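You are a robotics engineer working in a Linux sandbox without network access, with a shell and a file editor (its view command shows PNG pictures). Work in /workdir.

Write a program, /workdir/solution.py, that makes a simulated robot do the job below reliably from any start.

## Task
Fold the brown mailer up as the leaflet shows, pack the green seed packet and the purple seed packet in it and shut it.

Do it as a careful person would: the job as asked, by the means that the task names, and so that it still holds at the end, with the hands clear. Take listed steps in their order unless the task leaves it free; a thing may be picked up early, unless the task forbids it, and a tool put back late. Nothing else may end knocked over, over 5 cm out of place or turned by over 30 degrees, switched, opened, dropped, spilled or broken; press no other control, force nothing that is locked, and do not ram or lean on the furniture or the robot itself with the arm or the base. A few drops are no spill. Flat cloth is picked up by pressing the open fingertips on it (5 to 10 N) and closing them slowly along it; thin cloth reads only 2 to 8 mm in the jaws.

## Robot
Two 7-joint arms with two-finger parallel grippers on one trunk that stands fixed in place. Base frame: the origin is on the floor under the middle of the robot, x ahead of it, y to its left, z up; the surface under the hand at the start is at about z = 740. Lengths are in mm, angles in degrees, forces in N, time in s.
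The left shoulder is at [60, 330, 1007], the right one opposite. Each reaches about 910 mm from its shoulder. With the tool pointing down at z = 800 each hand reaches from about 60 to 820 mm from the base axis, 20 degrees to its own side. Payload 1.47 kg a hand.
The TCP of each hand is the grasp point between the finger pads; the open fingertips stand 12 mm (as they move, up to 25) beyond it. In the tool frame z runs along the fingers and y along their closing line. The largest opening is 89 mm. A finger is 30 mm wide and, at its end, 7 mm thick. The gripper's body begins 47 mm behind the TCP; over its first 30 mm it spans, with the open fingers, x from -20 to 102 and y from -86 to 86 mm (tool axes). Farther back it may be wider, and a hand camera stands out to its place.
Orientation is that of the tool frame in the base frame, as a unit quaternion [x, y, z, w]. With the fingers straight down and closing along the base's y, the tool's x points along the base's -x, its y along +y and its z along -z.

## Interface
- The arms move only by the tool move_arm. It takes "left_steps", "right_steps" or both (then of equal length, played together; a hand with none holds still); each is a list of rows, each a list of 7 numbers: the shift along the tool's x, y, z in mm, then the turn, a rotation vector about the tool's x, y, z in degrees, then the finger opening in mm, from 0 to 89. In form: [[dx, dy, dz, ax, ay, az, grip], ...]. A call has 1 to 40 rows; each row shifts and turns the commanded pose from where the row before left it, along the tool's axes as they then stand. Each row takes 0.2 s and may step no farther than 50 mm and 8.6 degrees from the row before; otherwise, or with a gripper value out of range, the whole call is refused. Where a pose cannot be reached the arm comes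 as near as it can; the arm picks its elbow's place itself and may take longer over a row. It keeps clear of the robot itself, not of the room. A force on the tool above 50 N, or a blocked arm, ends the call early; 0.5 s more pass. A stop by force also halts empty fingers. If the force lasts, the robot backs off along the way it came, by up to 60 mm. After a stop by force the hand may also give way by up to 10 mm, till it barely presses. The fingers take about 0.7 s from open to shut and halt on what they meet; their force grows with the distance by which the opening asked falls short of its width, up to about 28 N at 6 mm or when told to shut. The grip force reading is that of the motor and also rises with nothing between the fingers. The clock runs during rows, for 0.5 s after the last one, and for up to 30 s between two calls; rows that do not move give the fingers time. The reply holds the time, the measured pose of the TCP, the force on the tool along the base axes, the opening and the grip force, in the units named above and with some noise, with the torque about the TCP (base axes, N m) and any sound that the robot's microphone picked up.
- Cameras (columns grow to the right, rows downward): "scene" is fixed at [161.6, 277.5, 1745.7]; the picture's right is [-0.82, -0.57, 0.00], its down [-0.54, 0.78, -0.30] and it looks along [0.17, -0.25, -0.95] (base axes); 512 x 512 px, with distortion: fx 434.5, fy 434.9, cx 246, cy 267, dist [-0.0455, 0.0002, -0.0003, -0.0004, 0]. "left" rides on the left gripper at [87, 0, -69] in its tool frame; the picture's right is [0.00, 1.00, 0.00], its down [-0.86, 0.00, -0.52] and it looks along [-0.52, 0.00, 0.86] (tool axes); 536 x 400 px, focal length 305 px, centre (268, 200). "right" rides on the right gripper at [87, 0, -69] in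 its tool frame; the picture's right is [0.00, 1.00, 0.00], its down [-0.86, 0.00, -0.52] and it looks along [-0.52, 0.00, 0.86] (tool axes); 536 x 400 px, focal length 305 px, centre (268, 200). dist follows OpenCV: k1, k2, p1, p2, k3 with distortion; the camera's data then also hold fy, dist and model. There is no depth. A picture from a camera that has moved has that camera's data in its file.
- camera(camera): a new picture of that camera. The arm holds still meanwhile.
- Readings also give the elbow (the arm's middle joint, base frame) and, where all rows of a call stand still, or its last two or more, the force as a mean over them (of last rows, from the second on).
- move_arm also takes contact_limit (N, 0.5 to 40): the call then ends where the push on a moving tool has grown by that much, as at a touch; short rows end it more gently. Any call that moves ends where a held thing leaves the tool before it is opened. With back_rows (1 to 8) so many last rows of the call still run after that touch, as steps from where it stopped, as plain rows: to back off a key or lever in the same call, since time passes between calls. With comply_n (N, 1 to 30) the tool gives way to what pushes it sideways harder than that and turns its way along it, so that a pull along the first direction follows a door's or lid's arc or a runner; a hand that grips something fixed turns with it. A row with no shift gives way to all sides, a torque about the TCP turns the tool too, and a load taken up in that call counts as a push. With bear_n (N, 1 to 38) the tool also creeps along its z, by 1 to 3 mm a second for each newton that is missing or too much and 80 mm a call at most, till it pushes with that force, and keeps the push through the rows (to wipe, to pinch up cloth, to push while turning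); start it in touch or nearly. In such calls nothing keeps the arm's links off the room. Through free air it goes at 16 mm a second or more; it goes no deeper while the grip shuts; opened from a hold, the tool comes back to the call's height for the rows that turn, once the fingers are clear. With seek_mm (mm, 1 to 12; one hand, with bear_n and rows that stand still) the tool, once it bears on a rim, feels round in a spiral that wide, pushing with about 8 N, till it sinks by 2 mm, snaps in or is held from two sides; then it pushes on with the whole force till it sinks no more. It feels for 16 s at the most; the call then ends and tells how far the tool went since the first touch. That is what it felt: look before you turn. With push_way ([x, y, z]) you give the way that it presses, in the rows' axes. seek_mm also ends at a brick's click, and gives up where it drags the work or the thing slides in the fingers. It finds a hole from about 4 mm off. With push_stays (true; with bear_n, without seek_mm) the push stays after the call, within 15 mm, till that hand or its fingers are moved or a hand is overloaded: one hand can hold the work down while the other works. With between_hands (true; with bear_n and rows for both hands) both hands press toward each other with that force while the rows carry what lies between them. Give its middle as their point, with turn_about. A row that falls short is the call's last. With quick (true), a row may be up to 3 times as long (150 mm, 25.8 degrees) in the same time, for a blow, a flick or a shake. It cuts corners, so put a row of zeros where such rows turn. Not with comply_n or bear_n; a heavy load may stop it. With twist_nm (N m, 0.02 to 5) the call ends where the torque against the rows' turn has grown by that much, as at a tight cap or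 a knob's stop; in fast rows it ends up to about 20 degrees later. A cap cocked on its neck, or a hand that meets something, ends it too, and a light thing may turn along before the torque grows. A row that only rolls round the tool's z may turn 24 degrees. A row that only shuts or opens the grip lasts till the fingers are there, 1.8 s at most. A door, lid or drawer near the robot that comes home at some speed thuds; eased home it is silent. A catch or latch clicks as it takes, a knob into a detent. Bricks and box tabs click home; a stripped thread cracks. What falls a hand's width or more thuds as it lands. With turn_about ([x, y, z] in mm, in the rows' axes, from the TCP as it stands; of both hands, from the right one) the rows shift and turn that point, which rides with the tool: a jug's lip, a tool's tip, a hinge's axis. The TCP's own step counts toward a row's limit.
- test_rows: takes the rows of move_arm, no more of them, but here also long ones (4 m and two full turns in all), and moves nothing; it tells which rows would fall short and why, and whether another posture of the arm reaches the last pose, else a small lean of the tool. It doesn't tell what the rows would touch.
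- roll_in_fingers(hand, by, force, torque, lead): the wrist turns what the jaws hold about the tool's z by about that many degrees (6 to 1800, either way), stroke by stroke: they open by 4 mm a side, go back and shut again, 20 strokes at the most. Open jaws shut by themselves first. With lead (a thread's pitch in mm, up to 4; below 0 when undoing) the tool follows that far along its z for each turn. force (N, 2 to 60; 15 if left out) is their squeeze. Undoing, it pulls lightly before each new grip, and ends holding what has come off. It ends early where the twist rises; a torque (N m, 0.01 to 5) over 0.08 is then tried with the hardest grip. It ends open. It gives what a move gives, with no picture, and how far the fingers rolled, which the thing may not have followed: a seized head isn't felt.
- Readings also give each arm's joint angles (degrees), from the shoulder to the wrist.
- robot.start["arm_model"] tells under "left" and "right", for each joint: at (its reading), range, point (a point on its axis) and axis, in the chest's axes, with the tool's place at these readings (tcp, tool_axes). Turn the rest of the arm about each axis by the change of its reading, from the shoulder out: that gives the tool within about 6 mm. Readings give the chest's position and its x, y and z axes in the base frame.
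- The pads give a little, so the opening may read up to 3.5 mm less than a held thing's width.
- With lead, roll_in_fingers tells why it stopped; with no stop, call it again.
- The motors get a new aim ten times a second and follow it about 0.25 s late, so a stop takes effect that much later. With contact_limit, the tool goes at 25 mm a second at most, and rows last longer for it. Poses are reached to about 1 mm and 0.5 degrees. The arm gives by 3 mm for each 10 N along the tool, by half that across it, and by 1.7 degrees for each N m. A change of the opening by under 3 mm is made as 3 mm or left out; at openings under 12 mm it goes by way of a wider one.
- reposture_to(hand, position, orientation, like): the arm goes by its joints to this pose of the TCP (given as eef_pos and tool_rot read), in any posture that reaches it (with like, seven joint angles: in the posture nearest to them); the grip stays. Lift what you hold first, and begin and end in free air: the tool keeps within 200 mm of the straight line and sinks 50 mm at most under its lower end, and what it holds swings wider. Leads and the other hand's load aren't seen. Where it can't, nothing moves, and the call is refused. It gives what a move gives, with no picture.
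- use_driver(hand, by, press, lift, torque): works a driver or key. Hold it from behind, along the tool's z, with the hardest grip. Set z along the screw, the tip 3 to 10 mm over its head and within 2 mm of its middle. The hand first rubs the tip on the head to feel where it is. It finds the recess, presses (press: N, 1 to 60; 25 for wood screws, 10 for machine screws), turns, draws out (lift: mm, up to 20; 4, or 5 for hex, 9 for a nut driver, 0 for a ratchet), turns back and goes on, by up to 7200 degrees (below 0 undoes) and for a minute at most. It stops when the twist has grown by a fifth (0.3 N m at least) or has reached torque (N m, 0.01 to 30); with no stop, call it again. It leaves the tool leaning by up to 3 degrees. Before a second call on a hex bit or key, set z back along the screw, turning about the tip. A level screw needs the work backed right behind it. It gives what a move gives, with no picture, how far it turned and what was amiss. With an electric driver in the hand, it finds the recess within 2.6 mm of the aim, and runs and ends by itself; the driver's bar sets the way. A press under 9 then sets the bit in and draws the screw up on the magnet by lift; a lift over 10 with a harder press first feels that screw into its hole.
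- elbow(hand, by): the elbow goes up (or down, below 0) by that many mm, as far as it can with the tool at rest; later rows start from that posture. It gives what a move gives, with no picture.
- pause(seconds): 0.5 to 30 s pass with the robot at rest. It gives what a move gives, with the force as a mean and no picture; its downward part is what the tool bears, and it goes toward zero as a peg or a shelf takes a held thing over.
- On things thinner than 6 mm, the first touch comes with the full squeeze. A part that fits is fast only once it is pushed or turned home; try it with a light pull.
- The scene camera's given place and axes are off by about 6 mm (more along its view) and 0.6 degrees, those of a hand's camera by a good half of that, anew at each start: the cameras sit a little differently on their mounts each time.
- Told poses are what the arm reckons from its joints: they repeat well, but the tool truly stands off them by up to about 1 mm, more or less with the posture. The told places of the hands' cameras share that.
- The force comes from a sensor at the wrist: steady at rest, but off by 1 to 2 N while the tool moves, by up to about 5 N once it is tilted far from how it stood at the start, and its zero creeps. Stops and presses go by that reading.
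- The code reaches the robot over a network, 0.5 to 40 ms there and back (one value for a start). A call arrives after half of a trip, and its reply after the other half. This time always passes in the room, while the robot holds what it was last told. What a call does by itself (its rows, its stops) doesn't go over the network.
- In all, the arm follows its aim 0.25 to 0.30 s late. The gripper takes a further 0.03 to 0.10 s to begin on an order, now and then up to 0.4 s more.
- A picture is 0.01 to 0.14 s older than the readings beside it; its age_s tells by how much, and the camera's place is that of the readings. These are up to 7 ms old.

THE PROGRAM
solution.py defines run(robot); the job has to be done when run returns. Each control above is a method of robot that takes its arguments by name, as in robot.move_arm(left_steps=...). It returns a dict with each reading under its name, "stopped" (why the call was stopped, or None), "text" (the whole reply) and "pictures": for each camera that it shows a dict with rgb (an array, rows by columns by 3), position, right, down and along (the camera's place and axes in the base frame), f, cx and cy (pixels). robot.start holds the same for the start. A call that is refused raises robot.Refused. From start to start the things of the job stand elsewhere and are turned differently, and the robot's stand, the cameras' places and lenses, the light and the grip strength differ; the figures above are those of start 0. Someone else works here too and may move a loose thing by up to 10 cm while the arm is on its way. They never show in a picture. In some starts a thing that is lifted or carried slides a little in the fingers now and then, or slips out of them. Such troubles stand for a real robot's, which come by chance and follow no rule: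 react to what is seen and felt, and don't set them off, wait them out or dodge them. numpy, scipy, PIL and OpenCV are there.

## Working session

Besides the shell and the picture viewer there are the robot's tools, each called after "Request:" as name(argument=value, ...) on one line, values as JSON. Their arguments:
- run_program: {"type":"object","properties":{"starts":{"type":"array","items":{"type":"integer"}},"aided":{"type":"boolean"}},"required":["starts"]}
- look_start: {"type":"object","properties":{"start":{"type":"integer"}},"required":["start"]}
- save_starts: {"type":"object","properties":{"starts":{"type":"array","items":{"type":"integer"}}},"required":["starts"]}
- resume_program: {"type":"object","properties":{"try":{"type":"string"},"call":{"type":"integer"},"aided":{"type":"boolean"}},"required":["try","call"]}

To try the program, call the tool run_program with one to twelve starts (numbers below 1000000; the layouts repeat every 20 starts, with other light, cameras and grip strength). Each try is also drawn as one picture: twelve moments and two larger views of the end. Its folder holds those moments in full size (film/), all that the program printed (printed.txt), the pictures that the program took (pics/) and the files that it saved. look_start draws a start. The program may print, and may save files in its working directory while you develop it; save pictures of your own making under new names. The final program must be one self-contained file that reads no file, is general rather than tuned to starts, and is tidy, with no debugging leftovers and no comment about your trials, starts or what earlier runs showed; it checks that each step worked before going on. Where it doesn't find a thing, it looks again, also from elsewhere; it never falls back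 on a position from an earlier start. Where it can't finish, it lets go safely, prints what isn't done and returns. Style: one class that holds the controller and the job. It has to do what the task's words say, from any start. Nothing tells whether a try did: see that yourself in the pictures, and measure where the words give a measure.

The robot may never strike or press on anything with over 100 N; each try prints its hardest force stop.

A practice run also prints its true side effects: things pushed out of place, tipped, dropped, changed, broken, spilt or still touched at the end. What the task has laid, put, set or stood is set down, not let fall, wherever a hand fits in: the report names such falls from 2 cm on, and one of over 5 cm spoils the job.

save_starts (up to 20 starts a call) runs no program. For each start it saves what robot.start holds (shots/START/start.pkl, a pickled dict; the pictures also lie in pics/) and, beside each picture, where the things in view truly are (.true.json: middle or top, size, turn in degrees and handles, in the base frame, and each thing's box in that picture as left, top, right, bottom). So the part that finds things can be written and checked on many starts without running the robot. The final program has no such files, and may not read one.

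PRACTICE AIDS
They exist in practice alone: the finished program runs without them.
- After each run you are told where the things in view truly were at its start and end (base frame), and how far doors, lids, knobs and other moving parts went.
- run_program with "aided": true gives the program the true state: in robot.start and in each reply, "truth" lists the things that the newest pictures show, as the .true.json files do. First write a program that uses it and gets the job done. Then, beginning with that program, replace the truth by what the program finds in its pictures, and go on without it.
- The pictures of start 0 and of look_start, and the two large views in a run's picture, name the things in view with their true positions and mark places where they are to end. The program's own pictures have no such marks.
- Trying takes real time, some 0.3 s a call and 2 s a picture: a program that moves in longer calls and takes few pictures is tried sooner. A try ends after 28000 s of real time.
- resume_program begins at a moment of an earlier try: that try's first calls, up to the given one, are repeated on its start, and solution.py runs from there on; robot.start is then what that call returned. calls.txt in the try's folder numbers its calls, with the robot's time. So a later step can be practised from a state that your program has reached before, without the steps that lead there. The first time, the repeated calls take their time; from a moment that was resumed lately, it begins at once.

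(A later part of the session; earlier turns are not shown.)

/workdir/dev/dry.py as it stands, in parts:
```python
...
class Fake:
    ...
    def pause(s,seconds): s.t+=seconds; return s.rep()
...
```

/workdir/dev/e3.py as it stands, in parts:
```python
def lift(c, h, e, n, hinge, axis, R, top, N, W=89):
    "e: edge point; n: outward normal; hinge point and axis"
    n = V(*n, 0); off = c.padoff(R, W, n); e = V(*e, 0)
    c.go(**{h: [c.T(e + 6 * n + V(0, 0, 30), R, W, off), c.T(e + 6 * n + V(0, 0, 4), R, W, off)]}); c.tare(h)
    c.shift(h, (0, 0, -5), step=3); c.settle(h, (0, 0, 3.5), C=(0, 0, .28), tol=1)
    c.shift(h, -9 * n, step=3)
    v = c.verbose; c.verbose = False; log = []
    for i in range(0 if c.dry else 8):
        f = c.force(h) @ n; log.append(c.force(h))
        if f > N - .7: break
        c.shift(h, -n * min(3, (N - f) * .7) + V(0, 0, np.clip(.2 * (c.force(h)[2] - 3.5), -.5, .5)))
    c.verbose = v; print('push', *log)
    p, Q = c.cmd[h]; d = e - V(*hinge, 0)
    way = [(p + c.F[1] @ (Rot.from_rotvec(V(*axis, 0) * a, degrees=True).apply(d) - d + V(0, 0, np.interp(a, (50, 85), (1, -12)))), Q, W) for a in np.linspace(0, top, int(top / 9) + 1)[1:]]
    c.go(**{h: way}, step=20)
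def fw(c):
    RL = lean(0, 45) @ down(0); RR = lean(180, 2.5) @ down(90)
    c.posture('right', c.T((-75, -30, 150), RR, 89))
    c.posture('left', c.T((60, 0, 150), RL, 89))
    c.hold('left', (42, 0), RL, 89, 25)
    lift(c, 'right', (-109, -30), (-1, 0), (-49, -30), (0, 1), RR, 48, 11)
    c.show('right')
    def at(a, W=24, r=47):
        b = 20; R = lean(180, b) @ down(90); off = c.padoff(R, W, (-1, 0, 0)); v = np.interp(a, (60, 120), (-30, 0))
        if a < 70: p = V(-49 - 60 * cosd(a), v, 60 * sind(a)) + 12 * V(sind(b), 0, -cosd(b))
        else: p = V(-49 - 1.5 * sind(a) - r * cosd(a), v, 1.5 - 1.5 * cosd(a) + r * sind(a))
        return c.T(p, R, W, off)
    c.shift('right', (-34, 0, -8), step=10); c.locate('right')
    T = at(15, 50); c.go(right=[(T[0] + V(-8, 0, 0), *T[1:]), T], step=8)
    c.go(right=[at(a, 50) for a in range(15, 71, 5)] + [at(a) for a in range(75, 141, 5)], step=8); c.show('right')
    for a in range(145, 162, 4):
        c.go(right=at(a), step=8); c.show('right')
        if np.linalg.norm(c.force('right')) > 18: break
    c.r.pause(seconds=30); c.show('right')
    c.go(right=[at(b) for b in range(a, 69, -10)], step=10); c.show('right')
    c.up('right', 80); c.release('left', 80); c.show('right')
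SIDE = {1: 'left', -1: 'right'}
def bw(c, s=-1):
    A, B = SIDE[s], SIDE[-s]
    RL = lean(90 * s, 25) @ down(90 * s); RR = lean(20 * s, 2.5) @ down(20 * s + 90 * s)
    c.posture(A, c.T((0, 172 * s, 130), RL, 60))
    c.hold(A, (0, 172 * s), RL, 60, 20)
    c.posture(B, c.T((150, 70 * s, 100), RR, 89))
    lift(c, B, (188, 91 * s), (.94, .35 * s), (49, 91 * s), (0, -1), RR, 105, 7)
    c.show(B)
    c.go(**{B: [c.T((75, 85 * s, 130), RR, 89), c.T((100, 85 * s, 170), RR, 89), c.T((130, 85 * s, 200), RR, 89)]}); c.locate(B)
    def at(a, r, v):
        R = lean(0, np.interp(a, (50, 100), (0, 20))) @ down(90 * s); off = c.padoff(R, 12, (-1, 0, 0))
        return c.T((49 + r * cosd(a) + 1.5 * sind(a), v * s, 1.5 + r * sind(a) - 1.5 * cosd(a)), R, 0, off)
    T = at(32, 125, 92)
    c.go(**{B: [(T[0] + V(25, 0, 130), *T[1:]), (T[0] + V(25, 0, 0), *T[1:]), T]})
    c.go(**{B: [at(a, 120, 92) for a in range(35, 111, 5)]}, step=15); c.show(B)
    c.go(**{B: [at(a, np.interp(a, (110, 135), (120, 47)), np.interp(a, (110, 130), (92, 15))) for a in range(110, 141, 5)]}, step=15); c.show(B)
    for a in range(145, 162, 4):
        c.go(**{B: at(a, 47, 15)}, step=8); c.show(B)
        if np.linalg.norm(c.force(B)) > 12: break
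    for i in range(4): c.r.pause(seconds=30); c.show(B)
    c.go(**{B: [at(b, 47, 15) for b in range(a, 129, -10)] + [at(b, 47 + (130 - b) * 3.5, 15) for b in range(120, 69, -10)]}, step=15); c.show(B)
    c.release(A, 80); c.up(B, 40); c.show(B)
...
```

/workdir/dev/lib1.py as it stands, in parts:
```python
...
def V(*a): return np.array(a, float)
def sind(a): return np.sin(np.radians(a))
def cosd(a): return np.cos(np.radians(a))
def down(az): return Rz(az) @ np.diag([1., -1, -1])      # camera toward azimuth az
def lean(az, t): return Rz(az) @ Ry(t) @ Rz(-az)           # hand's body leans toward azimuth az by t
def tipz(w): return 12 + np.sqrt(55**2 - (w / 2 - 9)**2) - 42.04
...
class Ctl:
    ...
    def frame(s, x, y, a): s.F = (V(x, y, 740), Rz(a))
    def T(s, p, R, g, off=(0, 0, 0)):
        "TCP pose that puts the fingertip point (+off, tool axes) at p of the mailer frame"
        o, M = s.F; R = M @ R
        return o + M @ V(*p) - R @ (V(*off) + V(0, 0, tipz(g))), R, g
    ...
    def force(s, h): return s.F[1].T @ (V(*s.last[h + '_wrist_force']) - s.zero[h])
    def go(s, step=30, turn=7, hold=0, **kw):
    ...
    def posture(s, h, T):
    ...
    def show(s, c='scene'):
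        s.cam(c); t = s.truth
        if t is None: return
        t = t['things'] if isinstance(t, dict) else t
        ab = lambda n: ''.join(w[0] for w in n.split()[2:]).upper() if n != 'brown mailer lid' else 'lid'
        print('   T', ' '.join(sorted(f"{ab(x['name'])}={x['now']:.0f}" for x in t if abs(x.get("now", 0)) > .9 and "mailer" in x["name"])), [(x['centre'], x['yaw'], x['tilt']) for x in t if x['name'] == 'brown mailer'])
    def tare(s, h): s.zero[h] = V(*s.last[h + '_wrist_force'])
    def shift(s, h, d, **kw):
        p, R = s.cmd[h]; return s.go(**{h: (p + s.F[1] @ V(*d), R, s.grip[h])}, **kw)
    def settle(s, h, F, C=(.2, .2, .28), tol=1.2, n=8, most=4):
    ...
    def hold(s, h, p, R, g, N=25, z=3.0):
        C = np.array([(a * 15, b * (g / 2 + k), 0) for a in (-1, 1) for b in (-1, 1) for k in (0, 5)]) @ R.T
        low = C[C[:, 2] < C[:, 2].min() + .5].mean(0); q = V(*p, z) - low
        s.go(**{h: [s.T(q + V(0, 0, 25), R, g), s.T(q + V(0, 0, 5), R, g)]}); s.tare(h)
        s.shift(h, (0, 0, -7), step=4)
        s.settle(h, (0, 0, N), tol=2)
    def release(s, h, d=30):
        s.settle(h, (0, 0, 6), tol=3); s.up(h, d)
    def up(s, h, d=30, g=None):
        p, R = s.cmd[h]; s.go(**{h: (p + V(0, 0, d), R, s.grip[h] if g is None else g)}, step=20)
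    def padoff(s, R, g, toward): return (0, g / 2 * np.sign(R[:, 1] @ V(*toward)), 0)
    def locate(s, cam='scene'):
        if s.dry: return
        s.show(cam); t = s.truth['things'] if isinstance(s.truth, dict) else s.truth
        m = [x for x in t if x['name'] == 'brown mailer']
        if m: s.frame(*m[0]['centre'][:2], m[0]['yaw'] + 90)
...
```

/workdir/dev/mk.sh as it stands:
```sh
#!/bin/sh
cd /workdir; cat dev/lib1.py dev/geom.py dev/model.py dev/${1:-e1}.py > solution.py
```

Request:
resume_program(try="019_start7", call=42, aided=true)

```text
start 7: the program ran to its end; ended at 242 s after 51 calls; force stops 0; side effects: none; picture: runs/020_start7/film.png
truly, at the start (base frame, mm): brown mailer middle [341.0, 143.0, 741.0], turned -88.0 degrees; seed packet middle [246.0, -74.0, 749.0], turned -6.0 degrees; brown mailer inside top [345.0, 143.0, 743.0], turned -88.0 degrees; seed packet middle [463.0, -40.0, 749.0], turned -101.0 degrees; drive brush middle [436.0, -173.0, 769.0], turned -90.0 degrees; brown mailer left back ear middle [416.0, 242.0, 741.0], turned to 0.0 degrees (shut 90.0, open 0.0); brown mailer left lid wing middle [495.0, 238.0, 741.0], turned to 0.0 degrees (shut 90.0, open 0.0); brown mailer left wall top middle [336.0, 286.0, 741.0], turned to -0.0 degrees (shut 90.0, open 0.0); brown mailer left inner wall middle [335.0, 319.0, 741.0], turned to -0.0 degrees (shut 90.0, open 0.0); brown mailer left outer wall middle [337.0, 252.0, 741.0], turned to -0.0 degrees (shut 90.0, open 0.0); short brush middle [420.0, -241.0, 769.0], turned -90.0 degrees; divider middle [395.0, 511.0, 789.0], turned 0.0 degrees; roller rest middle [420.0, -206.0, 747.0], turned -90.0 degrees; brown mailer back wall middle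 [421.0, 146.0, 741.0], turned to -0.0 degrees (shut 90.0, open 0.0); brown mailer lid middle [499.0, 149.0, 741.0], turned to -0.0 degrees (shut 90.0, open 0.0); brown mailer right inner wall middle [348.0, -33.0, 741.0], turned to -0.0 degrees (shut 90.0, open 0.0)
truly, at the end (base frame, mm): brown mailer middle [341.0, 143.0, 751.0], turned -86.0 degrees; seed packet middle [246.0, -74.0, 749.0], turned -6.0 degrees; brown mailer inside top [345.0, 143.0, 752.0], turned -86.0 degrees; seed packet middle [463.0, -40.0, 749.0], turned -101.0 degrees; brown mailer right inner wall middle [352.0, -32.0, 751.0], turned to 0.4 degrees (shut 90.0, open 0.0); brown mailer right wall top middle [350.0, 0.0, 751.0], turned to -0.5 degrees (shut 90.0, open 0.0); brown mailer right outer wall middle [348.0, 34.0, 751.0], turned to 0.0 degrees (shut 90.0, open 0.0); brown mailer right front ear middle [292.0, 47.0, 792.0], turned to -34.7 degrees (shut 90.0, open 0.0); brown mailer right back ear middle [424.0, 52.0, 742.0], turned to 0.2 degrees (shut 90.0, open 0.0); drive brush middle [436.0, -173.0, 769.0], turned -90.0 degrees; brown mailer front wall middle [298.0, 140.0, 790.0], turned to 89.8 degrees (shut 90.0, open 0.0); brown mailer right lid wing middle [501.0, 64.0, 751.0], turned to 0.6 degrees (shut 90.0, open 0.0); brown mailer back wall middle [419.0, 148.0, 742.0], turned to 11.0 degrees (shut 90.0, open 0.0); roller rest middle [420.0, -206.0, 747.0], turned -90.0 degrees; short brush middle [420.0, -241.0, 769.0], turned -90.0 degrees; brown mailer lid middle [496.0, 153.0, 751.0], turned to 11.7 degrees (shut 90.0, open 0.0)
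truly, parts that move: brown mailer left back ear turns from 90 (shut) to 0 (open) degrees: 0 at the start, 0 to 0.1 on the way, 0.1 at the end; brown mailer left lid wing turns from 90 (shut) to 0 (open) degrees: 0 at the start, 0 to 0 on the way, 0 at the end; brown mailer left wall top turns from 90 (shut) to 0 (open) degrees: -0 at the start, -0 to -0 on the way, -0 at the end; brown mailer left inner wall turns from 90 (shut) to 0 (open) degrees: -0 at the start, -0 to -0 on the way, -0 at the end; brown mailer left outer wall turns from 90 (shut) to 0 (open) degrees: -0 at the start, -0 to 0.6 on the way, 0 at the end; brown mailer back wall turns from 90 (shut) to 0 (open) degrees: -0 at the start, -0 to 11 on the way, 11 at the end; brown mailer lid turns from 90 (shut) to 0 (open) degrees: -0 at the start, -0 to 11.7 on the way, 11.7 at the end; brown mailer right inner wall turns from 90 (shut) to 0 (open) degrees: -0 at the start, -0 to 0.6 on the way, 0.4 at the end

86s l tip[151.8 -78.5   2.2] e[-0.1 -0.6  1.3] F[-0.6  0.3  1.2] w88.9 
settle l 1 tip [152.4 -78.7   1.9] [-0.6  0.3  1.2] [-0.4  0.2  2.9]
88s l tip[146.3 -74.6   1.9] e[2.8 0.1 1.6] F[ 4.6 -0.8  0.5] w88.9 
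push [ 4.6 -0.8  0.5] [ 6.  -1.4  1. ] [ 7.1 -0.8  0.5]
95s l tip[-34.3 -73.7 121.9] e[-0.6  0.3  0.4] F[-0.4 -0.3  0. ] w88.9 
   T BW=10 FW=90 LFE=-35 RFE=-35 lid=12 [([339.0, 143.0, 742.0], -86.0, 0)]
97s l tip[129.1 -84.9 199.9] e[-0.9  0.1 -0.1] F[-0.4 -0.3 -0.2] w88.9 
   T BW=10 FW=90 RFE=-35 lid=12 [([339.0, 143.0, 741.0], -86.0, 0)]
100s l tip[160.9 -92.1  66.4] e[-0.9 -0.1 -0.1] F[-0.5 -0.3 -0.1] w0.0 
103s l tip[ 14.4 -91.9 113.4] e[-0.7  0.1  0.7] F[ 0.1 -0.8  0. ] w0.0 
   T BW=10 FW=90 LFE=-35 RFE=-35 lid=12 [([339.0, 143.0, 742.0], -86.0, 0)]
106s l tip[ 18.8 -15.5  31. ] e[-0.8 -0.5  0.2] F[ 0.1 -0.9  0. ] w0.0 
   T BW=10 FW=90 LFE=-35 RFE=-35 lid=12 [([339.0, 143.0, 742.0], -86.0, 0)]
107s l tip[ 16.7 -15.9  28.2] e[-0.4 -0.9  0.6] F[-0.1 -1.  -0.2] w0.0 
   T BW=10 FW=90 LFE=-35 RFE=-35 lid=12 [([339.0, 143.0, 742.0], -86.0, 0)]
108s l tip[ 14.4 -15.6  25.9] e[-0.7 -0.6  1. ] F[-0.1 -0.8 -0.2] w0.0 
   T BW=10 FW=90 LFE=-35 RFE=-35 lid=12 [([339.0, 143.0, 742.0], -86.0, 0)]
109s l tip[ 12.7 -15.7  22.8] e[-0.8 -0.7  0.7] F[ 0.  -1.  -0.1] w0.0 
   T BW=10 FW=90 LFE=-35 RFE=-35 lid=12 [([339.0, 143.0, 742.0], -86.0, 0)]
109s l tip[ 11.1 -15.3  19.8] e[-0.9 -0.3  0.6] F[ 0.  -0.9 -0.2] w0.0 
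   T BW=10 FW=90 LFE=-35 RFE=-35 lid=12 [([339.0, 143.0, 742.0], -86.0, 0)]
110s l tip[  9.3 -15.3  16.7] e[-1.4 -0.4  0.6] F[-0.2 -1.  -0.3] w0.0 
   T BW=10 FW=90 LFE=-35 RFE=-35 lid=12 [([339.0, 143.0, 742.0], -86.0, 0)]
   T BW=10 FW=90 LFE=-35 RFE=-35 lid=12 [([339.0, 143.0, 742.0], -86.0, 0)]
   T BW=10 FW=90 LFE=-35 RFE=-35 lid=12 [([339.0, 143.0, 742.0], -86.0, 0)]
   T BW=10 FW=90 LFE=-35 RFE=-35 lid=12 [([339.0, 143.0, 742.0], -86.0, 0)]
   T BW=10 FW=90 LFE=-35 RFE=-35 lid=12 [([339.0, 143.0, 742.0], -86.0, 0)]
238s l tip[143.7 -14.7 242.8] e[-0.6  0.3  1.2] F[-0.1 -0.2  0.2] w0.0 
   T BW=10 FW=90 RFE=-35 lid=12 [([339.0, 143.0, 742.0], -86.0, 0)]
settle r 3 tip [   0.7 -157.6    9.2] [-2.1  0.1 18.6] [ 0.2  1.8 11.7] [-0.2  1.3  9.3] [0.3 1.8 7.4]
241s r tip[  -2.7 -159.3   50.7] e[ -0.6  -0.  -34.7] F[-0.2  0.4 -0.4] w60.0 stopped in row 3 (right hand): the held thing left the tool; the comma
242s l tip[143.2 -14.9 282.6] e[-1.1  0.1  1. ] F[-0.1 -0.3  0. ] w0.0 
   T BW=11 FW=90 RFE=-35 lid=12 [([341.0, 143.0, 751.0], -86.0, 11)]
```

```bash
cd /workdir; head -8 runs/020_start7/printed.txt | cut -c1-200; cat runs/020_start7/calls.txt | sed -n 43,64p | tr '\n' ';'; ls runs/020_start7/film runs/020_start7/pics | head -30 | tr '\n' ' '
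```

```text
76s r tip[  -0.1 -158.8   13.9] e[-0.1 -0.3 -0.4] F[-0.  -0.2  0.3] w60.0 
77s r tip[   0.6 -158.1    9.5] e[0.6 0.4 2.1] F[-1.7 -1.   4.6] w60.4 
settle r 6 tip [   0.5 -157.9    8.8] [-2.6 -0.6 17.9] [-2.6 -2.  19.9] [-2.1 -0.1 19.6] [-1.6 -0.9 19.4]
85s l tip[152.4 -78.7   6.3] e[ 0.5 -0.8  0.4] F[ 0.4  0.1 -0.1] w88.9 
86s l tip[151.8 -78.5   2.2] e[-0.1 -0.6  1.3] F[-0.6  0.3  1.2] w88.9 
settle l 1 tip [152.4 -78.7   1.9] [-0.6  0.3  1.2] [-0.4  0.2  2.9]
88s l tip[146.3 -74.6   1.9] e[2.8 0.1 1.6] F[ 4.6 -0.8  0.5] w88.9 
push [ 4.6 -0.8  0.5] [ 6.  -1.4  1. ] [ 7.1 -0.8  0.5]
43 74.5 s reposture_to;44 76.0 s move_arm;45 77.0 s move_arm;46 77.7 s move_arm;47 78.5 s move_arm;48 79.2 s move_arm;49 80.0 s move_arm;50 80.7 s move_arm;51 81.5 s move_arm;52 84.0 s reposture_to;53 85.4 s move_arm;54 86.3 s move_arm;55 87.1 s move_arm;56 88.4 s move_arm;57 89.2 s move_arm;58 89.9 s move_arm;59 94.9 s move_arm;60 94.9 s camera;61 97.1 s move_arm;62 97.1 s camera;63 99.6 s move_arm;64 103.4 s move_arm;runs/020_start7/film: 00_0s.png 01_13s.png 02_19s.png 03_31s.png 04_70s.png 05_76s.png 06_87s.png 07_95s.png 08_109s.png 09_171s.png 10_202s.png 11_242s.png  runs/020_start7/pics: 050_right.json 050_right.png 072_left.json 072_left.png 074_left.json 074_left.png 078_left.json 078_left.png 080_left.json 080_left.png 082_left.json 082_left.png 084_left.json 084_left.png 086_left.json 
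```

View /workdir/runs/020_start7/film.png

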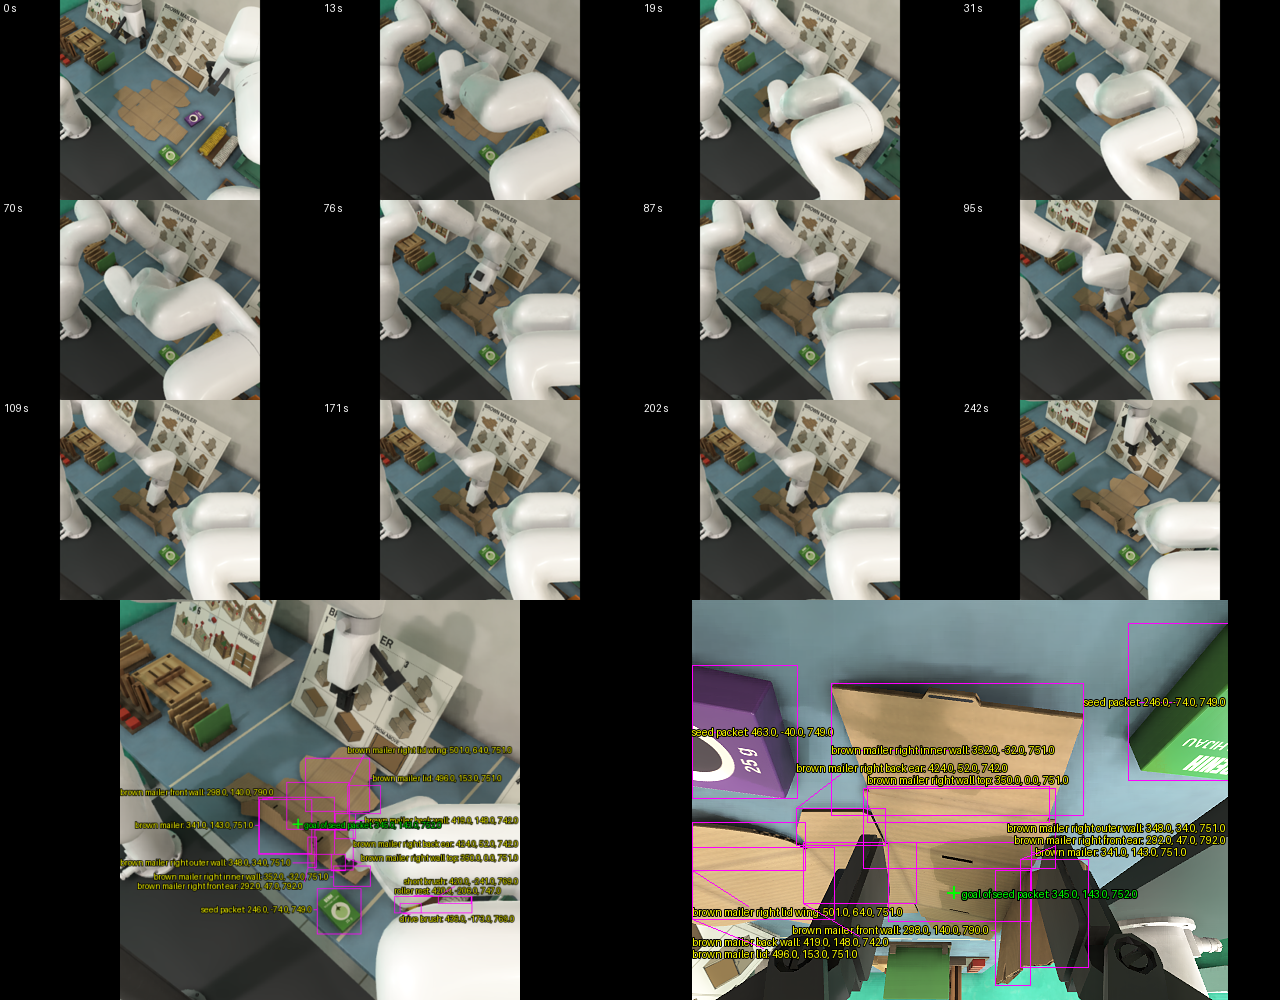

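```bash
cd /workdir; python3 - <<'E'
s=open('/workdir/dev/e3.py').read()
a=s.index("def lift("); b=s.index("def fw(c)")
s=s[:a]+'''def lift(c, h, e, n, hinge, axis, R, top, N, W=89, roll=15):
    "e: edge point; n: outward normal; hinge point and axis"
    n = V(*n, 0); off = c.padoff(R, W, n); e = V(*e, 0)
    c.go(**{h: [c.T(e + 6 * n + V(0, 0, 30), R, W, off), c.T(e + 6 * n + V(0, 0, 4), R, W, off)]}); c.tare(h)
    c.shift(h, (0, 0, -5), step=3); c.settle(h, (0, 0, 2.5), C=(0, 0, .28), tol=1)
    c.shift(h, -6 * n, step=3)
    v = c.verbose; c.verbose = False; log = []
    for i in range(0 if c.dry else 10):
        F = c.force(h); f = F @ n - .5 * max(0, F[2]); log.append(F)
        if f > N - .7: break
        c.shift(h, -n * min(2, (N - f) * .6) + V(0, 0, np.clip(.2 * (F[2] - 2), -.5, .5)))
    c.verbose = v; print('push', *log)
    p, Q = c.cmd[h]; o, M = c.F; d = e - V(*hinge, 0); ax = V(*axis, 0)
    t0 = M.T @ (p + Q @ (V(*off) + V(0, 0, tipz(W))) - o); Q = M.T @ Q
    def at(a):
        A = Rot.from_rotvec(ax * a, degrees=True); cut = np.interp(a, (0, 15, 35, 60), (0, 1.5, 2.5, 14))
        return c.T(t0 + A.apply(d * (1 - cut / np.linalg.norm(d))) - d + V(0, 0, 1), Rot.from_rotvec(-ax * np.interp(a, (10, 35), (0, roll)), degrees=True).as_matrix() @ Q, W, off)
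    for a0, a1 in ((0, 30), (30, 60), (60, top)):
        if a0 < top:
            c.go(**{h: [at(a) for a in np.linspace(a0, min(a1, top), 5)[1:]]}, step=20); c.show(h)
            if np.linalg.norm(c.force(h)) < .6 and not c.dry: raise SystemExit
'''+s[b:]
s=s.replace("RR, 105, 7)","RR, 105, 4)")
s=s.replace("[c.T((75, 85 * s, 130), RR, 89), c.T((100, 85 * s, 170), RR, 89), c.T((130, 85 * s, 200), RR, 89)]","[c.T((75, 92 * s, 130), RR, 89), c.T((110, 100 * s, 170), RR, 89), c.T((130, 110 * s, 200), RR, 89)]")
open('/workdir/dev/e3.py','w').write(s)
E
python3 dev/dry.py e3; dev/mk.sh e3
```

```text
push
```

Request:
resume_program(try="019_start7", call=42, aided=true)

```text
start 7: the program ran to its end; ended at 240 s after 53 calls; force stops 0; side effects: none; picture: runs/021_start7/film.png
truly, at the start (base frame, mm): brown mailer middle [341.0, 143.0, 741.0], turned -88.0 degrees; seed packet middle [246.0, -74.0, 749.0], turned -6.0 degrees; brown mailer inside top [345.0, 143.0, 743.0], turned -88.0 degrees; seed packet middle [463.0, -40.0, 749.0], turned -101.0 degrees; drive brush middle [436.0, -173.0, 769.0], turned -90.0 degrees; brown mailer left back ear middle [416.0, 242.0, 741.0], turned to 0.0 degrees (shut 90.0, open 0.0); brown mailer left lid wing middle [495.0, 238.0, 741.0], turned to 0.0 degrees (shut 90.0, open 0.0); brown mailer left wall top middle [336.0, 286.0, 741.0], turned to -0.0 degrees (shut 90.0, open 0.0); brown mailer left inner wall middle [335.0, 319.0, 741.0], turned to -0.0 degrees (shut 90.0, open 0.0); brown mailer left outer wall middle [337.0, 252.0, 741.0], turned to -0.0 degrees (shut 90.0, open 0.0); short brush middle [420.0, -241.0, 769.0], turned -90.0 degrees; divider middle [395.0, 511.0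, 789.0], turned 0.0 degrees; roller rest middle [420.0, -206.0, 747.0], turned -90.0 degrees; brown mailer back wall middle [421.0, 146.0, 741.0], turned to -0.0 degrees (shut 90.0, open 0.0); brown mailer lid middle [499.0, 149.0, 741.0], turned to -0.0 degrees (shut 90.0, open 0.0); brown mailer right inner wall middle [348.0, -33.0, 741.0], turned to -0.0 degrees (shut 90.0, open 0.0)
truly, at the end (base frame, mm): brown mailer middle [341.0, 143.0, 745.0], turned -87.0 degrees; seed packet middle [246.0, -74.0, 749.0], turned -6.0 degrees; brown mailer inside top [345.0, 143.0, 747.0], turned -87.0 degrees; seed packet middle [463.0, -40.0, 749.0], turned -101.0 degrees; brown mailer right inner wall middle [351.0, -32.0, 745.0], turned to 0.4 degrees (shut 90.0, open 0.0); brown mailer right wall top middle [349.0, 0.0, 745.0], turned to -0.4 degrees (shut 90.0, open 0.0); brown mailer right outer wall middle [347.0, 34.0, 745.0], turned to 0.0 degrees (shut 90.0, open 0.0); brown mailer right front ear middle [288.0, 47.0, 779.0], turned to -34.7 degrees (shut 90.0, open 0.0); brown mailer right back ear middle [424.0, 51.0, 742.0], turned to 0.2 degrees (shut 90.0, open 0.0); drive brush middle [436.0, -173.0, 769.0], turned -90.0 degrees; brown mailer front wall middle [295.0, 140.0, 779.0], turned to 89.8 degrees (shut 90.0, open 0.0); brown mailer right lid wing middle [502.0, 63.0, 752.0], turned to 0.6 degrees (shut 90.0, open 0.0); brown mailer back wall middle [421.0, 148.0, 742.0], turned to 4.3 degrees (shut 90.0, open 0.0); roller rest middle [420.0, -206.0, 747.0], turned -90.0 degrees; short brush middle [420.0, -241.0, 769.0], turned -90.0 degrees; brown mailer lid middle [497.0, 152.0, 751.0], turned to 12.2 degrees (shut 90.0, open 0.0)
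truly, parts that move: brown mailer left back ear turns from 90 (shut) to 0 (open) degrees: 0 at the start, 0 to 0.1 on the way, 0.1 at the end; brown mailer left lid wing turns from 90 (shut) to 0 (open) degrees: 0 at the start, 0 to 0 on the way, 0 at the end; brown mailer left wall top turns from 90 (shut) to 0 (open) degrees: -0 at the start, -0 to -0 on the way, -0 at the end; brown mailer left inner wall turns from 90 (shut) to 0 (open) degrees: -0 at the start, -0 to -0 on the way, -0 at the end; brown mailer left outer wall turns from 90 (shut) to 0 (open) degrees: -0 at the start, -0 to 0.1 on the way, 0 at the end; brown mailer back wall turns from 90 (shut) to 0 (open) degrees: -0 at the start, -0 to 19.2 on the way, 4.3 at the end; brown mailer lid turns from 90 (shut) to 0 (open) degrees: -0 at the start, -0 to 14 on the way, 12.2 at the end; brown mailer right inner wall turns from 90 (shut) to 0 (open) degrees: -0 at the start, -0 to 0.6 on the way, 0.4 at the end
  1. ] [ 3.8 -1.4  0.4]
90s l tip[128.  -75.5  80. ] e[1.7 0.  1.3] F[ 4.8 -0.5  0.7] w88.9 
   T BW=19 FW=90 RFE=-35 RLW=4 lid=14 [([341.0, 143.0, 742.0], -87.0, 0)]
92s l tip[ 70.7 -75.3 120.8] e[-0.2  0.2  0.1] F[ 0.3 -0.7 -0.1] w88.9 
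   T BW=4 FW=90 RFE=-35 lid=12 [([341.0, 143.0, 742.0], -86.0, 0)]
94s l tip[-24.3 -75.3 132.8] e[-0.3  0.2 -0.4] F[ 0.3 -0.7 -0.3] w88.9 
   T BW=4 FW=90 LFE=-35 RFE=-35 lid=12 [([341.0, 143.0, 742.0], -87.0, 0)]
   T BW=4 FW=90 LFE=-35 RFE=-35 lid=12 [([341.0, 143.0, 742.0], -87.0, 0)]
96s l tip[ 129.  -109.7  200.1] e[-1.   0.3  0.1] F[-0.3  0.1 -0.4] w88.9 
   T BW=4 FW=90 RFE=-35 lid=12 [([341.0, 143.0, 742.0], -87.0, 0)]
98s l tip[161.6 -91.4  66.5] e[-0.2  0.5  0. ] F[ 0.   0.  -0.2] w0.0 
102s l tip[ 15.  -91.9 112.7] e[-0.1  0.1  0. ] F[ 0.3 -0.5 -0.3] w0.0 
   T BW=4 FW=90 RFE=-35 lid=12 [([341.0, 143.0, 742.0], -87.0, 0)]
105s l tip[ 19.3 -15.2  31.5] e[-0.3 -0.3  0.7] F[ 0.4 -0.4 -0.4] w0.0 
   T BW=4 FW=90 LFE=-35 RFE=-35 lid=12 [([341.0, 143.0, 742.0], -87.0, 0)]
106s l tip[ 16.3 -15.2  28.2] e[-0.6 -0.3  0.6] F[ 0.3 -0.7 -0.7] w0.0 
   T BW=4 FW=90 RFE=-35 lid=12 [([341.0, 143.0, 742.0], -87.0, 0)]
107s l tip[ 14.7 -15.1  25.4] e[-0.5 -0.1  0.5] F[ 0.5 -0.6 -0.4] w0.0 
   T BW=4 FW=90 RFE=-35 lid=12 [([341.0, 143.0, 742.0], -87.0, 0)]
107s l tip[ 12.9 -15.2  22.4] e[-0.6 -0.2  0.3] F[ 0.3 -0.5 -0.5] w0.0 
   T BW=4 FW=90 RFE=-35 lid=12 [([341.0, 143.0, 742.0], -87.0, 0)]
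108s l tip[ 11.4 -15.2  19.1] e[-0.6 -0.2 -0.1] F[ 0.4 -0.6 -0.5] w0.0 
   T BW=4 FW=90 RFE=-35 lid=12 [([341.0, 143.0, 742.0], -87.0, 0)]
109s l tip[ 10.  -15.4  16.6] e[-0.7 -0.5  0.5] F[ 0.5 -0.6 -0.6] w0.0 
   T BW=4 FW=90 RFE=-35 lid=12 [([341.0, 143.0, 742.0], -87.0, 0)]
   T BW=4 FW=90 RFE=-35 lid=12 [([341.0, 143.0, 742.0], -87.0, 0)]
   T BW=4 FW=90 RFE=-35 lid=12 [([341.0, 143.0, 742.0], -87.0, 0)]
   T BW=4 FW=90 RFE=-35 lid=12 [([341.0, 143.0, 742.0], -87.0, 0)]
   T BW=4 FW=90 RFE=-35 lid=12 [([341.0, 143.0, 742.0], -87.0, 0)]
236s l tip[143.9 -15.5 241.9] e[-0.4 -0.5  0.3] F[ 0.1 -0.4  0. ] w0.0 
   T BW=4 FW=90 RFE=-35 lid=12 [([341.0, 143.0, 742.0], -87.0, 0)]
settle r 2 tip [   2.  -158.     9.4] [-1.5  0.4 18.8] [ 0.4  1.  12.7] [0.9 1.3 8.2]
239s r tip[  -0.5 -160.1   50. ] e[  0.   -0.3 -34.4] F[0.  0.5 0.3] w60.0 stopped in row 3 (right hand): the held thing left the tool; the comma
240s l tip[143.3 -15.3 281.7] e[-1.  -0.4  0.1] F[ 0.4 -0.2 -0.5] w0.0 
   T BW=4 FW=90 RFE=-35 lid=12 [([341.0, 143.0, 745.0], -87.0, 4)]
```

```bash
cd /workdir; python3 - <<'E'
s=open('/workdir/dev/e3.py').read()
s=s[:s.index("def bw(c, s")]
s=s.replace("cut = np.interp(a, (0, 15, 35, 60), (0, 1.5, 2.5, 14))","cut = 0").replace("roll=15","roll=0").replace("((0, 30), (30, 60), (60, top))","((0, top),)")
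s+='''def bw0(c, s=-1):
    A, B = SIDE[s], SIDE[-s]
    RL = lean(0, 45) @ down(0); R = down(-90 * s)
    c.hold(B, (75, 0), RL, 89, 15)
    c.go(**{A: [c.T((-51, 0, 100), R, 30), c.T((-51, 0, 30), R, 30)]}); c.tare(A)
    c.go(**{A: (*c.cmd[A], 0)}, hold=3)
    p, Q = c.cmd[A]
    at = lambda a: (p + c.F[1] @ V(98 - 98 * cosd(a), 0, 98 * sind(a)), Q, 0)
    c.go(**{A: [at(a) for a in range(5, 61, 5)]}, step=15, hold=3); c.show(A)
    c.go(**{A: [at(a) for a in range(55, -1, -5)]}, step=15)
    c.release(B, 60); c.show(A)
def bw(c, s=-1):
    A, B = SIDE[s], SIDE[-s]
    RL = lean(90 * s, 25) @ down(90 * s); R = lean(0, 20) @ down(90 * s); back = c.padoff(R, 24, (-1, 0, 0))
    def at(a, r=123, v=95):
        pt = lambda r: (49 + r * cosd(a) + 1.5 * sind(a), v * s, 1.5 + r * sind(a) - 1.5 * cosd(a))
        if a < 72: return c.T(pt(143), R, 0, V(*back) + V(0, 0, -20))
        return c.T(pt(r), R, 0, V(*back) * np.interp(a, (72, 110), (1, .5)))
    T = at(12); up = lambda T, x, z: (T[0] + c.F[1] @ V(x, 0, z), *T[1:])
    c.go(**{B: [c.T((150, 0, 150), lean(0, 20) @ down(0), 0), up(T, 12, 100), up(T, 12, 0), T]}); c.tare(B)
    c.go(**{B: at(20)}); c.show(B)
    c.go(**{A: (*c.cmd[A], 30)}, hold=3); c.up(A, 80)
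    c.posture(A, c.T((0, 172 * s, 130), RL, 60))
    c.hold(A, (0, 172 * s), RL, 60, 18)
    for rg in (range(20, 51, 5), range(55, 81, 5), range(85, 111, 5)):
        c.go(**{B: [at(a) for a in rg]}, step=15); c.show(B)
        if np.linalg.norm(c.force(B)) < .7 and not c.dry: raise SystemExit
    c.go(**{B: [at(a, np.interp(a, (110, 135), (123, 47)), np.interp(a, (110, 130), (95, 15))) for a in range(110, 141, 5)]}, step=15); c.show(B)
    for a in range(145, 162, 4):
        c.go(**{B: at(a, 47, 15)}, step=8); c.show(B)
        if np.linalg.norm(c.force(B)) > 12: break
    for i in range(3): c.r.pause(seconds=30); c.show(B)
    c.go(**{B: [at(b, 47, 15) for b in range(a, 129, -10)] + [at(b, 47 + (130 - b) * 2, 15) for b in range(120, 73, -9)]}, step=15); c.show(B)
    c.shift(B, (30, 0, 100)); c.release(A, 80); c.show(B)
def run(robot):
    c = Ctl(robot); c.frame(343, 143, 3)
    bw0(c); bw(c)
'''
open('/workdir/dev/e3.py','w').write(s)
E
python3 dev/dry.py e3; dev/mk.sh e3
```

```text
   IK left 0 [415.8 146.8 767.1] [ 135.1 -114.   -61.6  106.9  -76.   126.4 -173. ] 601.7
   IK left 1 [415.8 146.8 760.1] [ 134.1 -114.   -63.5  106.5  -76.1  125.6 -173. ] 607.1
   IK left 6 [415.8 146.8 820.1] [ 173.  -114.     8.1  168.   -79.6  130.  -173. ] 642.2
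   IK left 7 [549.6  58.7 769.6] [ 115.6 -114.   173.   143.1  115.1  176.  -173. ] 966.0
   IK left 8 [544.3  58.4 788.9] [-123.6 -114.    44.3   82.6  133.9  144.   -86.3] 55.8
   IK left 14 [502.5  56.2 849.9] [-126.4 -114.    31.8   93.2  141.   158.4  -83. ] 84.4
   IK left 15 [438.1  52.9 881.5] [-112.1 -114.    39.3  102.2  116.9  159.8  -96.1] 44.4
   IK left 16 [370.2  49.3 878.3] [ -92.7 -114.    51.6  112.9   96.5  152.7 -104. ] 6.2
   IK left 17 [371.6 129.5 793.6] [ -83.2 -114.    72.1  125.6   91.6  136.3 -114.9] 0.2
   IK left 18 [369.  129.3 790.4] [ -82.4 -114.    72.8  126.1   91.7  135.9 -114.7] 0.1
   IK left 19 [367.2 129.2 787.7] [ -81.7 -114.    73.4  126.6   91.9  135.5 -114.6] 0.2
   IK left 20 [365.5 129.2 784.9] [ -81.1 -114.    74.   127.    92.1  135.1 -114.4] 0.2
   IK left 21 [364.  129.1 782. ] [ -80.5 -114.    74.6  127.3   92.4  134.7 -114.2] 0.2
   IK left 22 [362.7 129.  778.9] [ -80.  -114.    75.2  127.7   92.6  134.3 -114. ] 0.2
   IK left 23 [453.8 133.8 911.6] [-127.7 -114.    28.1  104.   112.8  168.7 -112. ] 60.5
   IK left 24 [ 483.8  135.4 1011.6] [-145.9 -106.4   12.6   89.1  146.6  176.   -88.1] 18.9
```

Request:
resume_program(try="019_start7", call=42, aided=true)

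```text
start 7: the program ran to its end; ended at 221 s after 59 calls; force stops 0; side effects: none; picture: runs/022_start7/film.png
truly, at the start (base frame, mm): brown mailer middle [341.0, 143.0, 741.0], turned -88.0 degrees; seed packet middle [246.0, -74.0, 749.0], turned -6.0 degrees; brown mailer inside top [345.0, 143.0, 743.0], turned -88.0 degrees; seed packet middle [463.0, -40.0, 749.0], turned -101.0 degrees; drive brush middle [436.0, -173.0, 769.0], turned -90.0 degrees; brown mailer left back ear middle [416.0, 242.0, 741.0], turned to 0.0 degrees (shut 90.0, open 0.0); brown mailer left lid wing middle [495.0, 238.0, 741.0], turned to 0.0 degrees (shut 90.0, open 0.0); brown mailer left wall top middle [336.0, 286.0, 741.0], turned to -0.0 degrees (shut 90.0, open 0.0); brown mailer left inner wall middle [335.0, 319.0, 741.0], turned to -0.0 degrees (shut 90.0, open 0.0); brown mailer left outer wall middle [337.0, 252.0, 741.0], turned to -0.0 degrees (shut 90.0, open 0.0); short brush middle [420.0, -241.0, 769.0], turned -90.0 degrees; divider middle [395.0, 511.0, 789.0], turned 0.0 degrees; roller rest middle [420.0, -206.0, 747.0], turned -90.0 degrees; brown mailer back wall middle [421.0, 146.0, 741.0], turned to -0.0 degrees (shut 90.0, open 0.0); brown mailer lid middle [499.0, 149.0, 741.0], turned to -0.0 degrees (shut 90.0, open 0.0); brown mailer right inner wall middle [348.0, -33.0, 741.0], turned to -0.0 degrees (shut 90.0, open 0.0)
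truly, at the end (base frame, mm): brown mailer middle [336.0, 144.0, 742.0], turned -87.0 degrees; seed packet middle [246.0, -74.0, 749.0], turned -6.0 degrees; brown mailer inside top [340.0, 144.0, 743.0], turned -87.0 degrees; seed packet middle [463.0, -40.0, 749.0], turned -101.0 degrees; brown mailer right inner wall middle [343.0, -31.0, 742.0], turned to 0.3 degrees (shut 90.0, open 0.0); brown mailer right wall top middle [342.0, 2.0, 742.0], turned to -0.3 degrees (shut 90.0, open 0.0); brown mailer right outer wall middle [341.0, 35.0, 742.0], turned to 0.0 degrees (shut 90.0, open 0.0); brown mailer right back ear middle [394.0, 51.0, 770.0], turned to -9.9 degrees (shut 90.0, open 0.0); brown mailer right lid wing middle [394.0, 58.0, 850.0], turned to 1.3 degrees (shut 90.0, open 0.0); brown mailer right front ear middle [273.0, 49.0, 767.0], turned to -34.2 degrees (shut 90.0, open 0.0); brown mailer tuck flap middle [394.0, 147.0, 924.0], turned to 0.2 degrees (shut 90.0, open 0.0); drive brush middle [436.0, -173.0, 769.0], turned -90.0 degrees; brown mailer back wall middle [387.0, 146.0, 772.0], turned to 86.6 degrees (shut 90.0, open 0.0); brown mailer lid middle [390.0, 147.0, 850.0], turned to 0.9 degrees (shut 90.0, open 0.0); brown mailer front wall middle [281.0, 142.0, 771.0], turned to 78.2 degrees (shut 90.0, open 0.0); roller rest middle [420.0, -206.0, 747.0], turned -90.0 degrees
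truly, parts that move: brown mailer left back ear turns from 90 (shut) to 0 (open) degrees: 0 at the start, -22.8 to 0.1 on the way, -9.9 at the end; brown mailer left lid wing turns from 90 (shut) to 0 (open) degrees: 0 at the start, 0 to 0.1 on the way, 0.1 at the end; brown mailer left wall top turns from 90 (shut) to 0 (open) degrees: -0 at the start, -0 to -0 on the way, -0 at the end; brown mailer left inner wall turns from 90 (shut) to 0 (open) degrees: -0 at the start, -0 to -0 on the way, -0 at the end; brown mailer left outer wall turns from 90 (shut) to 0 (open) degrees: -0 at the start, -0 to 1 on the way, 0 at the end; brown mailer back wall turns from 90 (shut) to 0 (open) degrees: -0 at the start, -0 to 146 on the way, 86.6 at the end; brown mailer lid turns from 90 (shut) to 0 (open) degrees: -0 at the start, -1.1 to 8.4 on the way, 0.9 at the end; brown mailer right inner wall turns from 90 (shut) to 0 (open) degrees: -0 at the start, -0 to 0.6 on the way, 0.3 at the end
 -0.4] F[0.2 0.2 0.4] w0.0 
   T BW=19 FW=89 LFE=-35 RFE=-35 [([340.0, 143.0, 742.0], -87.0, 1)]
98s r tip[-51.4   0.4  31.5] e[-0.5  0.3  1.5] F[-0.  -0.1  0. ] w30.0 
100s r tip[-51.2  -0.5 110.5] e[-0.2 -0.6  0.5] F[-0.1 -0.2 -0.4] w30.0 
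104s r tip[  -0.  -158.4   14.8] e[-0.   0.1  0.5] F[-0.  -0.1  0.2] w60.0 
106s r tip[  -0.  -158.1    9.4] e[-0.   0.4  2. ] F[-1.2 -1.3  5.2] w60.4 
settle r 6 tip [   0.4 -158.     9. ] [-3.1 -1.6 15.9] [-2.7 -0.9 17.4] [-2.7 -0.9 17.7] [-1.8  0.3 16.9]
112s l tip[146.1 -94.8  85.7] e[-0.4  0.2 -1.4] F[-1.1  0.4 -0.5] w0.0 
   T BW=43 FW=78 RFE=-35 RLW=4 lid=6 [([337.0, 145.0, 742.0], -88.0, 0)]
114s l tip[ 81.5 -95.  117.5] e[-0.5 -0.  -1.2] F[-1.1  0.6  0. ] w0.0 
   T BW=72 FW=78 RFE=-35 RLW=6 [([337.0, 145.0, 742.0], -88.0, 0)]
115s l tip[ 13.8 -95.2 114.5] e[-0.3 -0.2 -1. ] F[-1.4  0.9 -0.2] w0.0 
   T BW=102 FW=78 RFE=-35 RLW=5 lid=8 [([337.0, 145.0, 742.0], -88.0, 0)]
118s l tip[ 20.3 -14.7  30.9] e[0.6 0.3 0.1] F[-0.4  1.2  2.2] w0.0 
   T BW=132 FW=78 RFE=-35 RLW=1 lid=1 [([337.0, 145.0, 741.0], -88.0, 0)]
119s l tip[ 18.3 -14.8  28.9] e[1.2 0.2 1.3] F[1.  1.6 4.8] w0.0 
   T BW=136 FW=78 LBE=-1 RBE=-1 RFE=-35 RLW=1 lid=1 [([337.0, 145.0, 741.0], -88.0, 0)]
120s l tip[ 17.1 -14.8  27.5] e[1.9 0.3 2.6] F[-0.2  2.7  9.2] w0.0 
   T BW=138 FW=78 LBE=-3 RBE=-3 RFE=-35 RLW=1 lid=1 [([337.0, 145.0, 741.0], -88.0, 0)]
121s l tip[ 16.6 -14.9  26.2] e[3.  0.1 4.1] F[ 0.5  2.9 10.9] w0.0 
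   T BW=140 FW=78 LBE=-6 RBE=-6 RFE=-35 RLW=1 lid=1 [([337.0, 145.0, 741.0], -88.0, 0)]
121s l tip[ 15.8 -15.2  25.1] e[ 3.6 -0.2  5.9] F[ 0.6  2.3 14.4] w0.0 
   T BW=142 FW=78 LBE=-9 RBE=-9 RFE=-35 RLW=1 lid=1 [([337.0, 145.0, 741.0], -88.0, 0)]
   T BW=146 FW=78 LBE=-23 RBE=-23 RFE=-34 RLW=1 lid=1 [([337.0, 145.0, 741.0], -87.0, 0)]
   T BW=146 FW=78 LBE=-23 RBE=-23 RFE=-34 RLW=1 lid=1 [([336.0, 145.0, 741.0], -87.0, 0)]
   T BW=146 FW=78 LBE=-23 RBE=-23 RFE=-34 RLW=1 lid=1 [([336.0, 145.0, 741.0], -87.0, 0)]
217s l tip[101.8 -14.8 148.4] e[-0.2  0.2 -0.4] F[-2.4  0.5 -0.1] w0.0 
   T BW=87 FW=78 RBE=-10 RFE=-34 RLW=1 [([336.0, 145.0, 742.0], -87.0, 0)]
218s l tip[131.1 -14.9 248.5] e[-0.9  0.1 -0.3] F[-2.4  0.4 -0.1] w0.0 
settle r 2 tip [  -0.3 -158.4    9.3] [-1.9  0.8 16.1] [ 0.1  0.2 12.2] [0.8 1.6 7.6]
221s r tip[  -3.4 -159.9   50.2] e[ -0.1  -0.1 -34.5] F[-0.3  0.2 -0.5] w60.0 stopped in row 3 (right hand): the held thing left the tool; the comma
   T BW=87 FW=78 RBE=-10 RFE=-34 RLW=1 [([336.0, 144.0, 742.0], -87.0, 0)]
```

```bash
cd /workdir; cat > dev/e4.py <<'E'
SIDE = {1: 'left', -1: 'right'}
def pinch_fw(c, s, v=45):
    h = SIDE[s]; R = lean(90 * s, 15) @ down(90 * s)
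    c.posture(h, c.T((-53, (v + 25) * s, 120), R, 36))
    c.go(**{h: [c.T((-53, (v + 12) * s, 75), R, 36), c.T((-53, v * s, 28), R, 36), c.T((-49, v * s, 28), R, 14)]}); c.tare(h)
    c.go(**{h: (*c.cmd[h], 0)}, hold=3)
    c.settle(h, (0, 0, 8), C=(0, 0, .28))
def ear_pose(c, s, w, e, r=None):
    "w: -1 front, +1 back"
    R = lean(90 * s, 45) @ down(180)
    if e <= 90 and r is None: r = 34; a = r * sind(e) - 1.5 * cosd(e) - 15
    else: r = r or np.interp(e, (90, 130), (22, 30)); a = r * sind(e) - 1.5 * cosd(e) + 15
    b = r * cosd(e) + 1.5 * sind(e)
    return c.T((w * (49 - a), s * (75 + b + 4.2), 10), R, 0)
def ear(c, s, w, top=165, wait=0):
    h = SIDE[s]; at = lambda e: ear_pose(c, s, w, e); mv = lambda T, *d: (T[0] + c.F[1] @ V(*d), *T[1:])
    T = mv(at(0), w * 26, 0, 0)
    c.go(**{h: [mv(T, 0, 50 * s, 70), mv(T, 0, 30 * s, 0), T]}); c.tare(h)
    c.go(**{h: [at(e) for e in range(0, 91, 10)]}, step=10); c.show(h)
    c.go(**{h: [at(e) for e in range(95, top - 14, 10)]}, step=10); c.show(h)
    c.go(**{h: at(top)}, step=10); c.show(h)
    if wait: c.r.pause(seconds=wait); c.show(h)
    c.go(**{h: [at(e) for e in range(top - 10, 94, -10)] + [mv(at(95), 0, 30 * s, 5), mv(at(95), 0, 75 * s, 70)]}, step=15); c.show(h)
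def run(robot):
    c = Ctl(robot); c.frame(336, 144, 3)
    c.up('left', 40); c.go(left=c.T((60, 190, 290), down(-60), 0))
    c.posture('left', c.T((0, 170, 100), lean(90, 45) @ down(180), 0))
    pinch_fw(c, -1); c.locate('right')
    ear(c, 1, -1); ear(c, 1, 1)
E
python3 dev/dry.py e4 | tail -20; dev/mk.sh e4; tail -1 runs/022_start7/calls.txt
```

```text
   IK left 0 [ 438.2  305.3 1067.1] [  11.8  -19.6   -6.7  120.    -2.3   79.4 -173. ] 6.0
   IK left 6 [237.8 269.4 767.1] [-22.5 -10.3   0.1 175.7  58.7  51.3 107.7] 0.0
101 220.6 s camera
```

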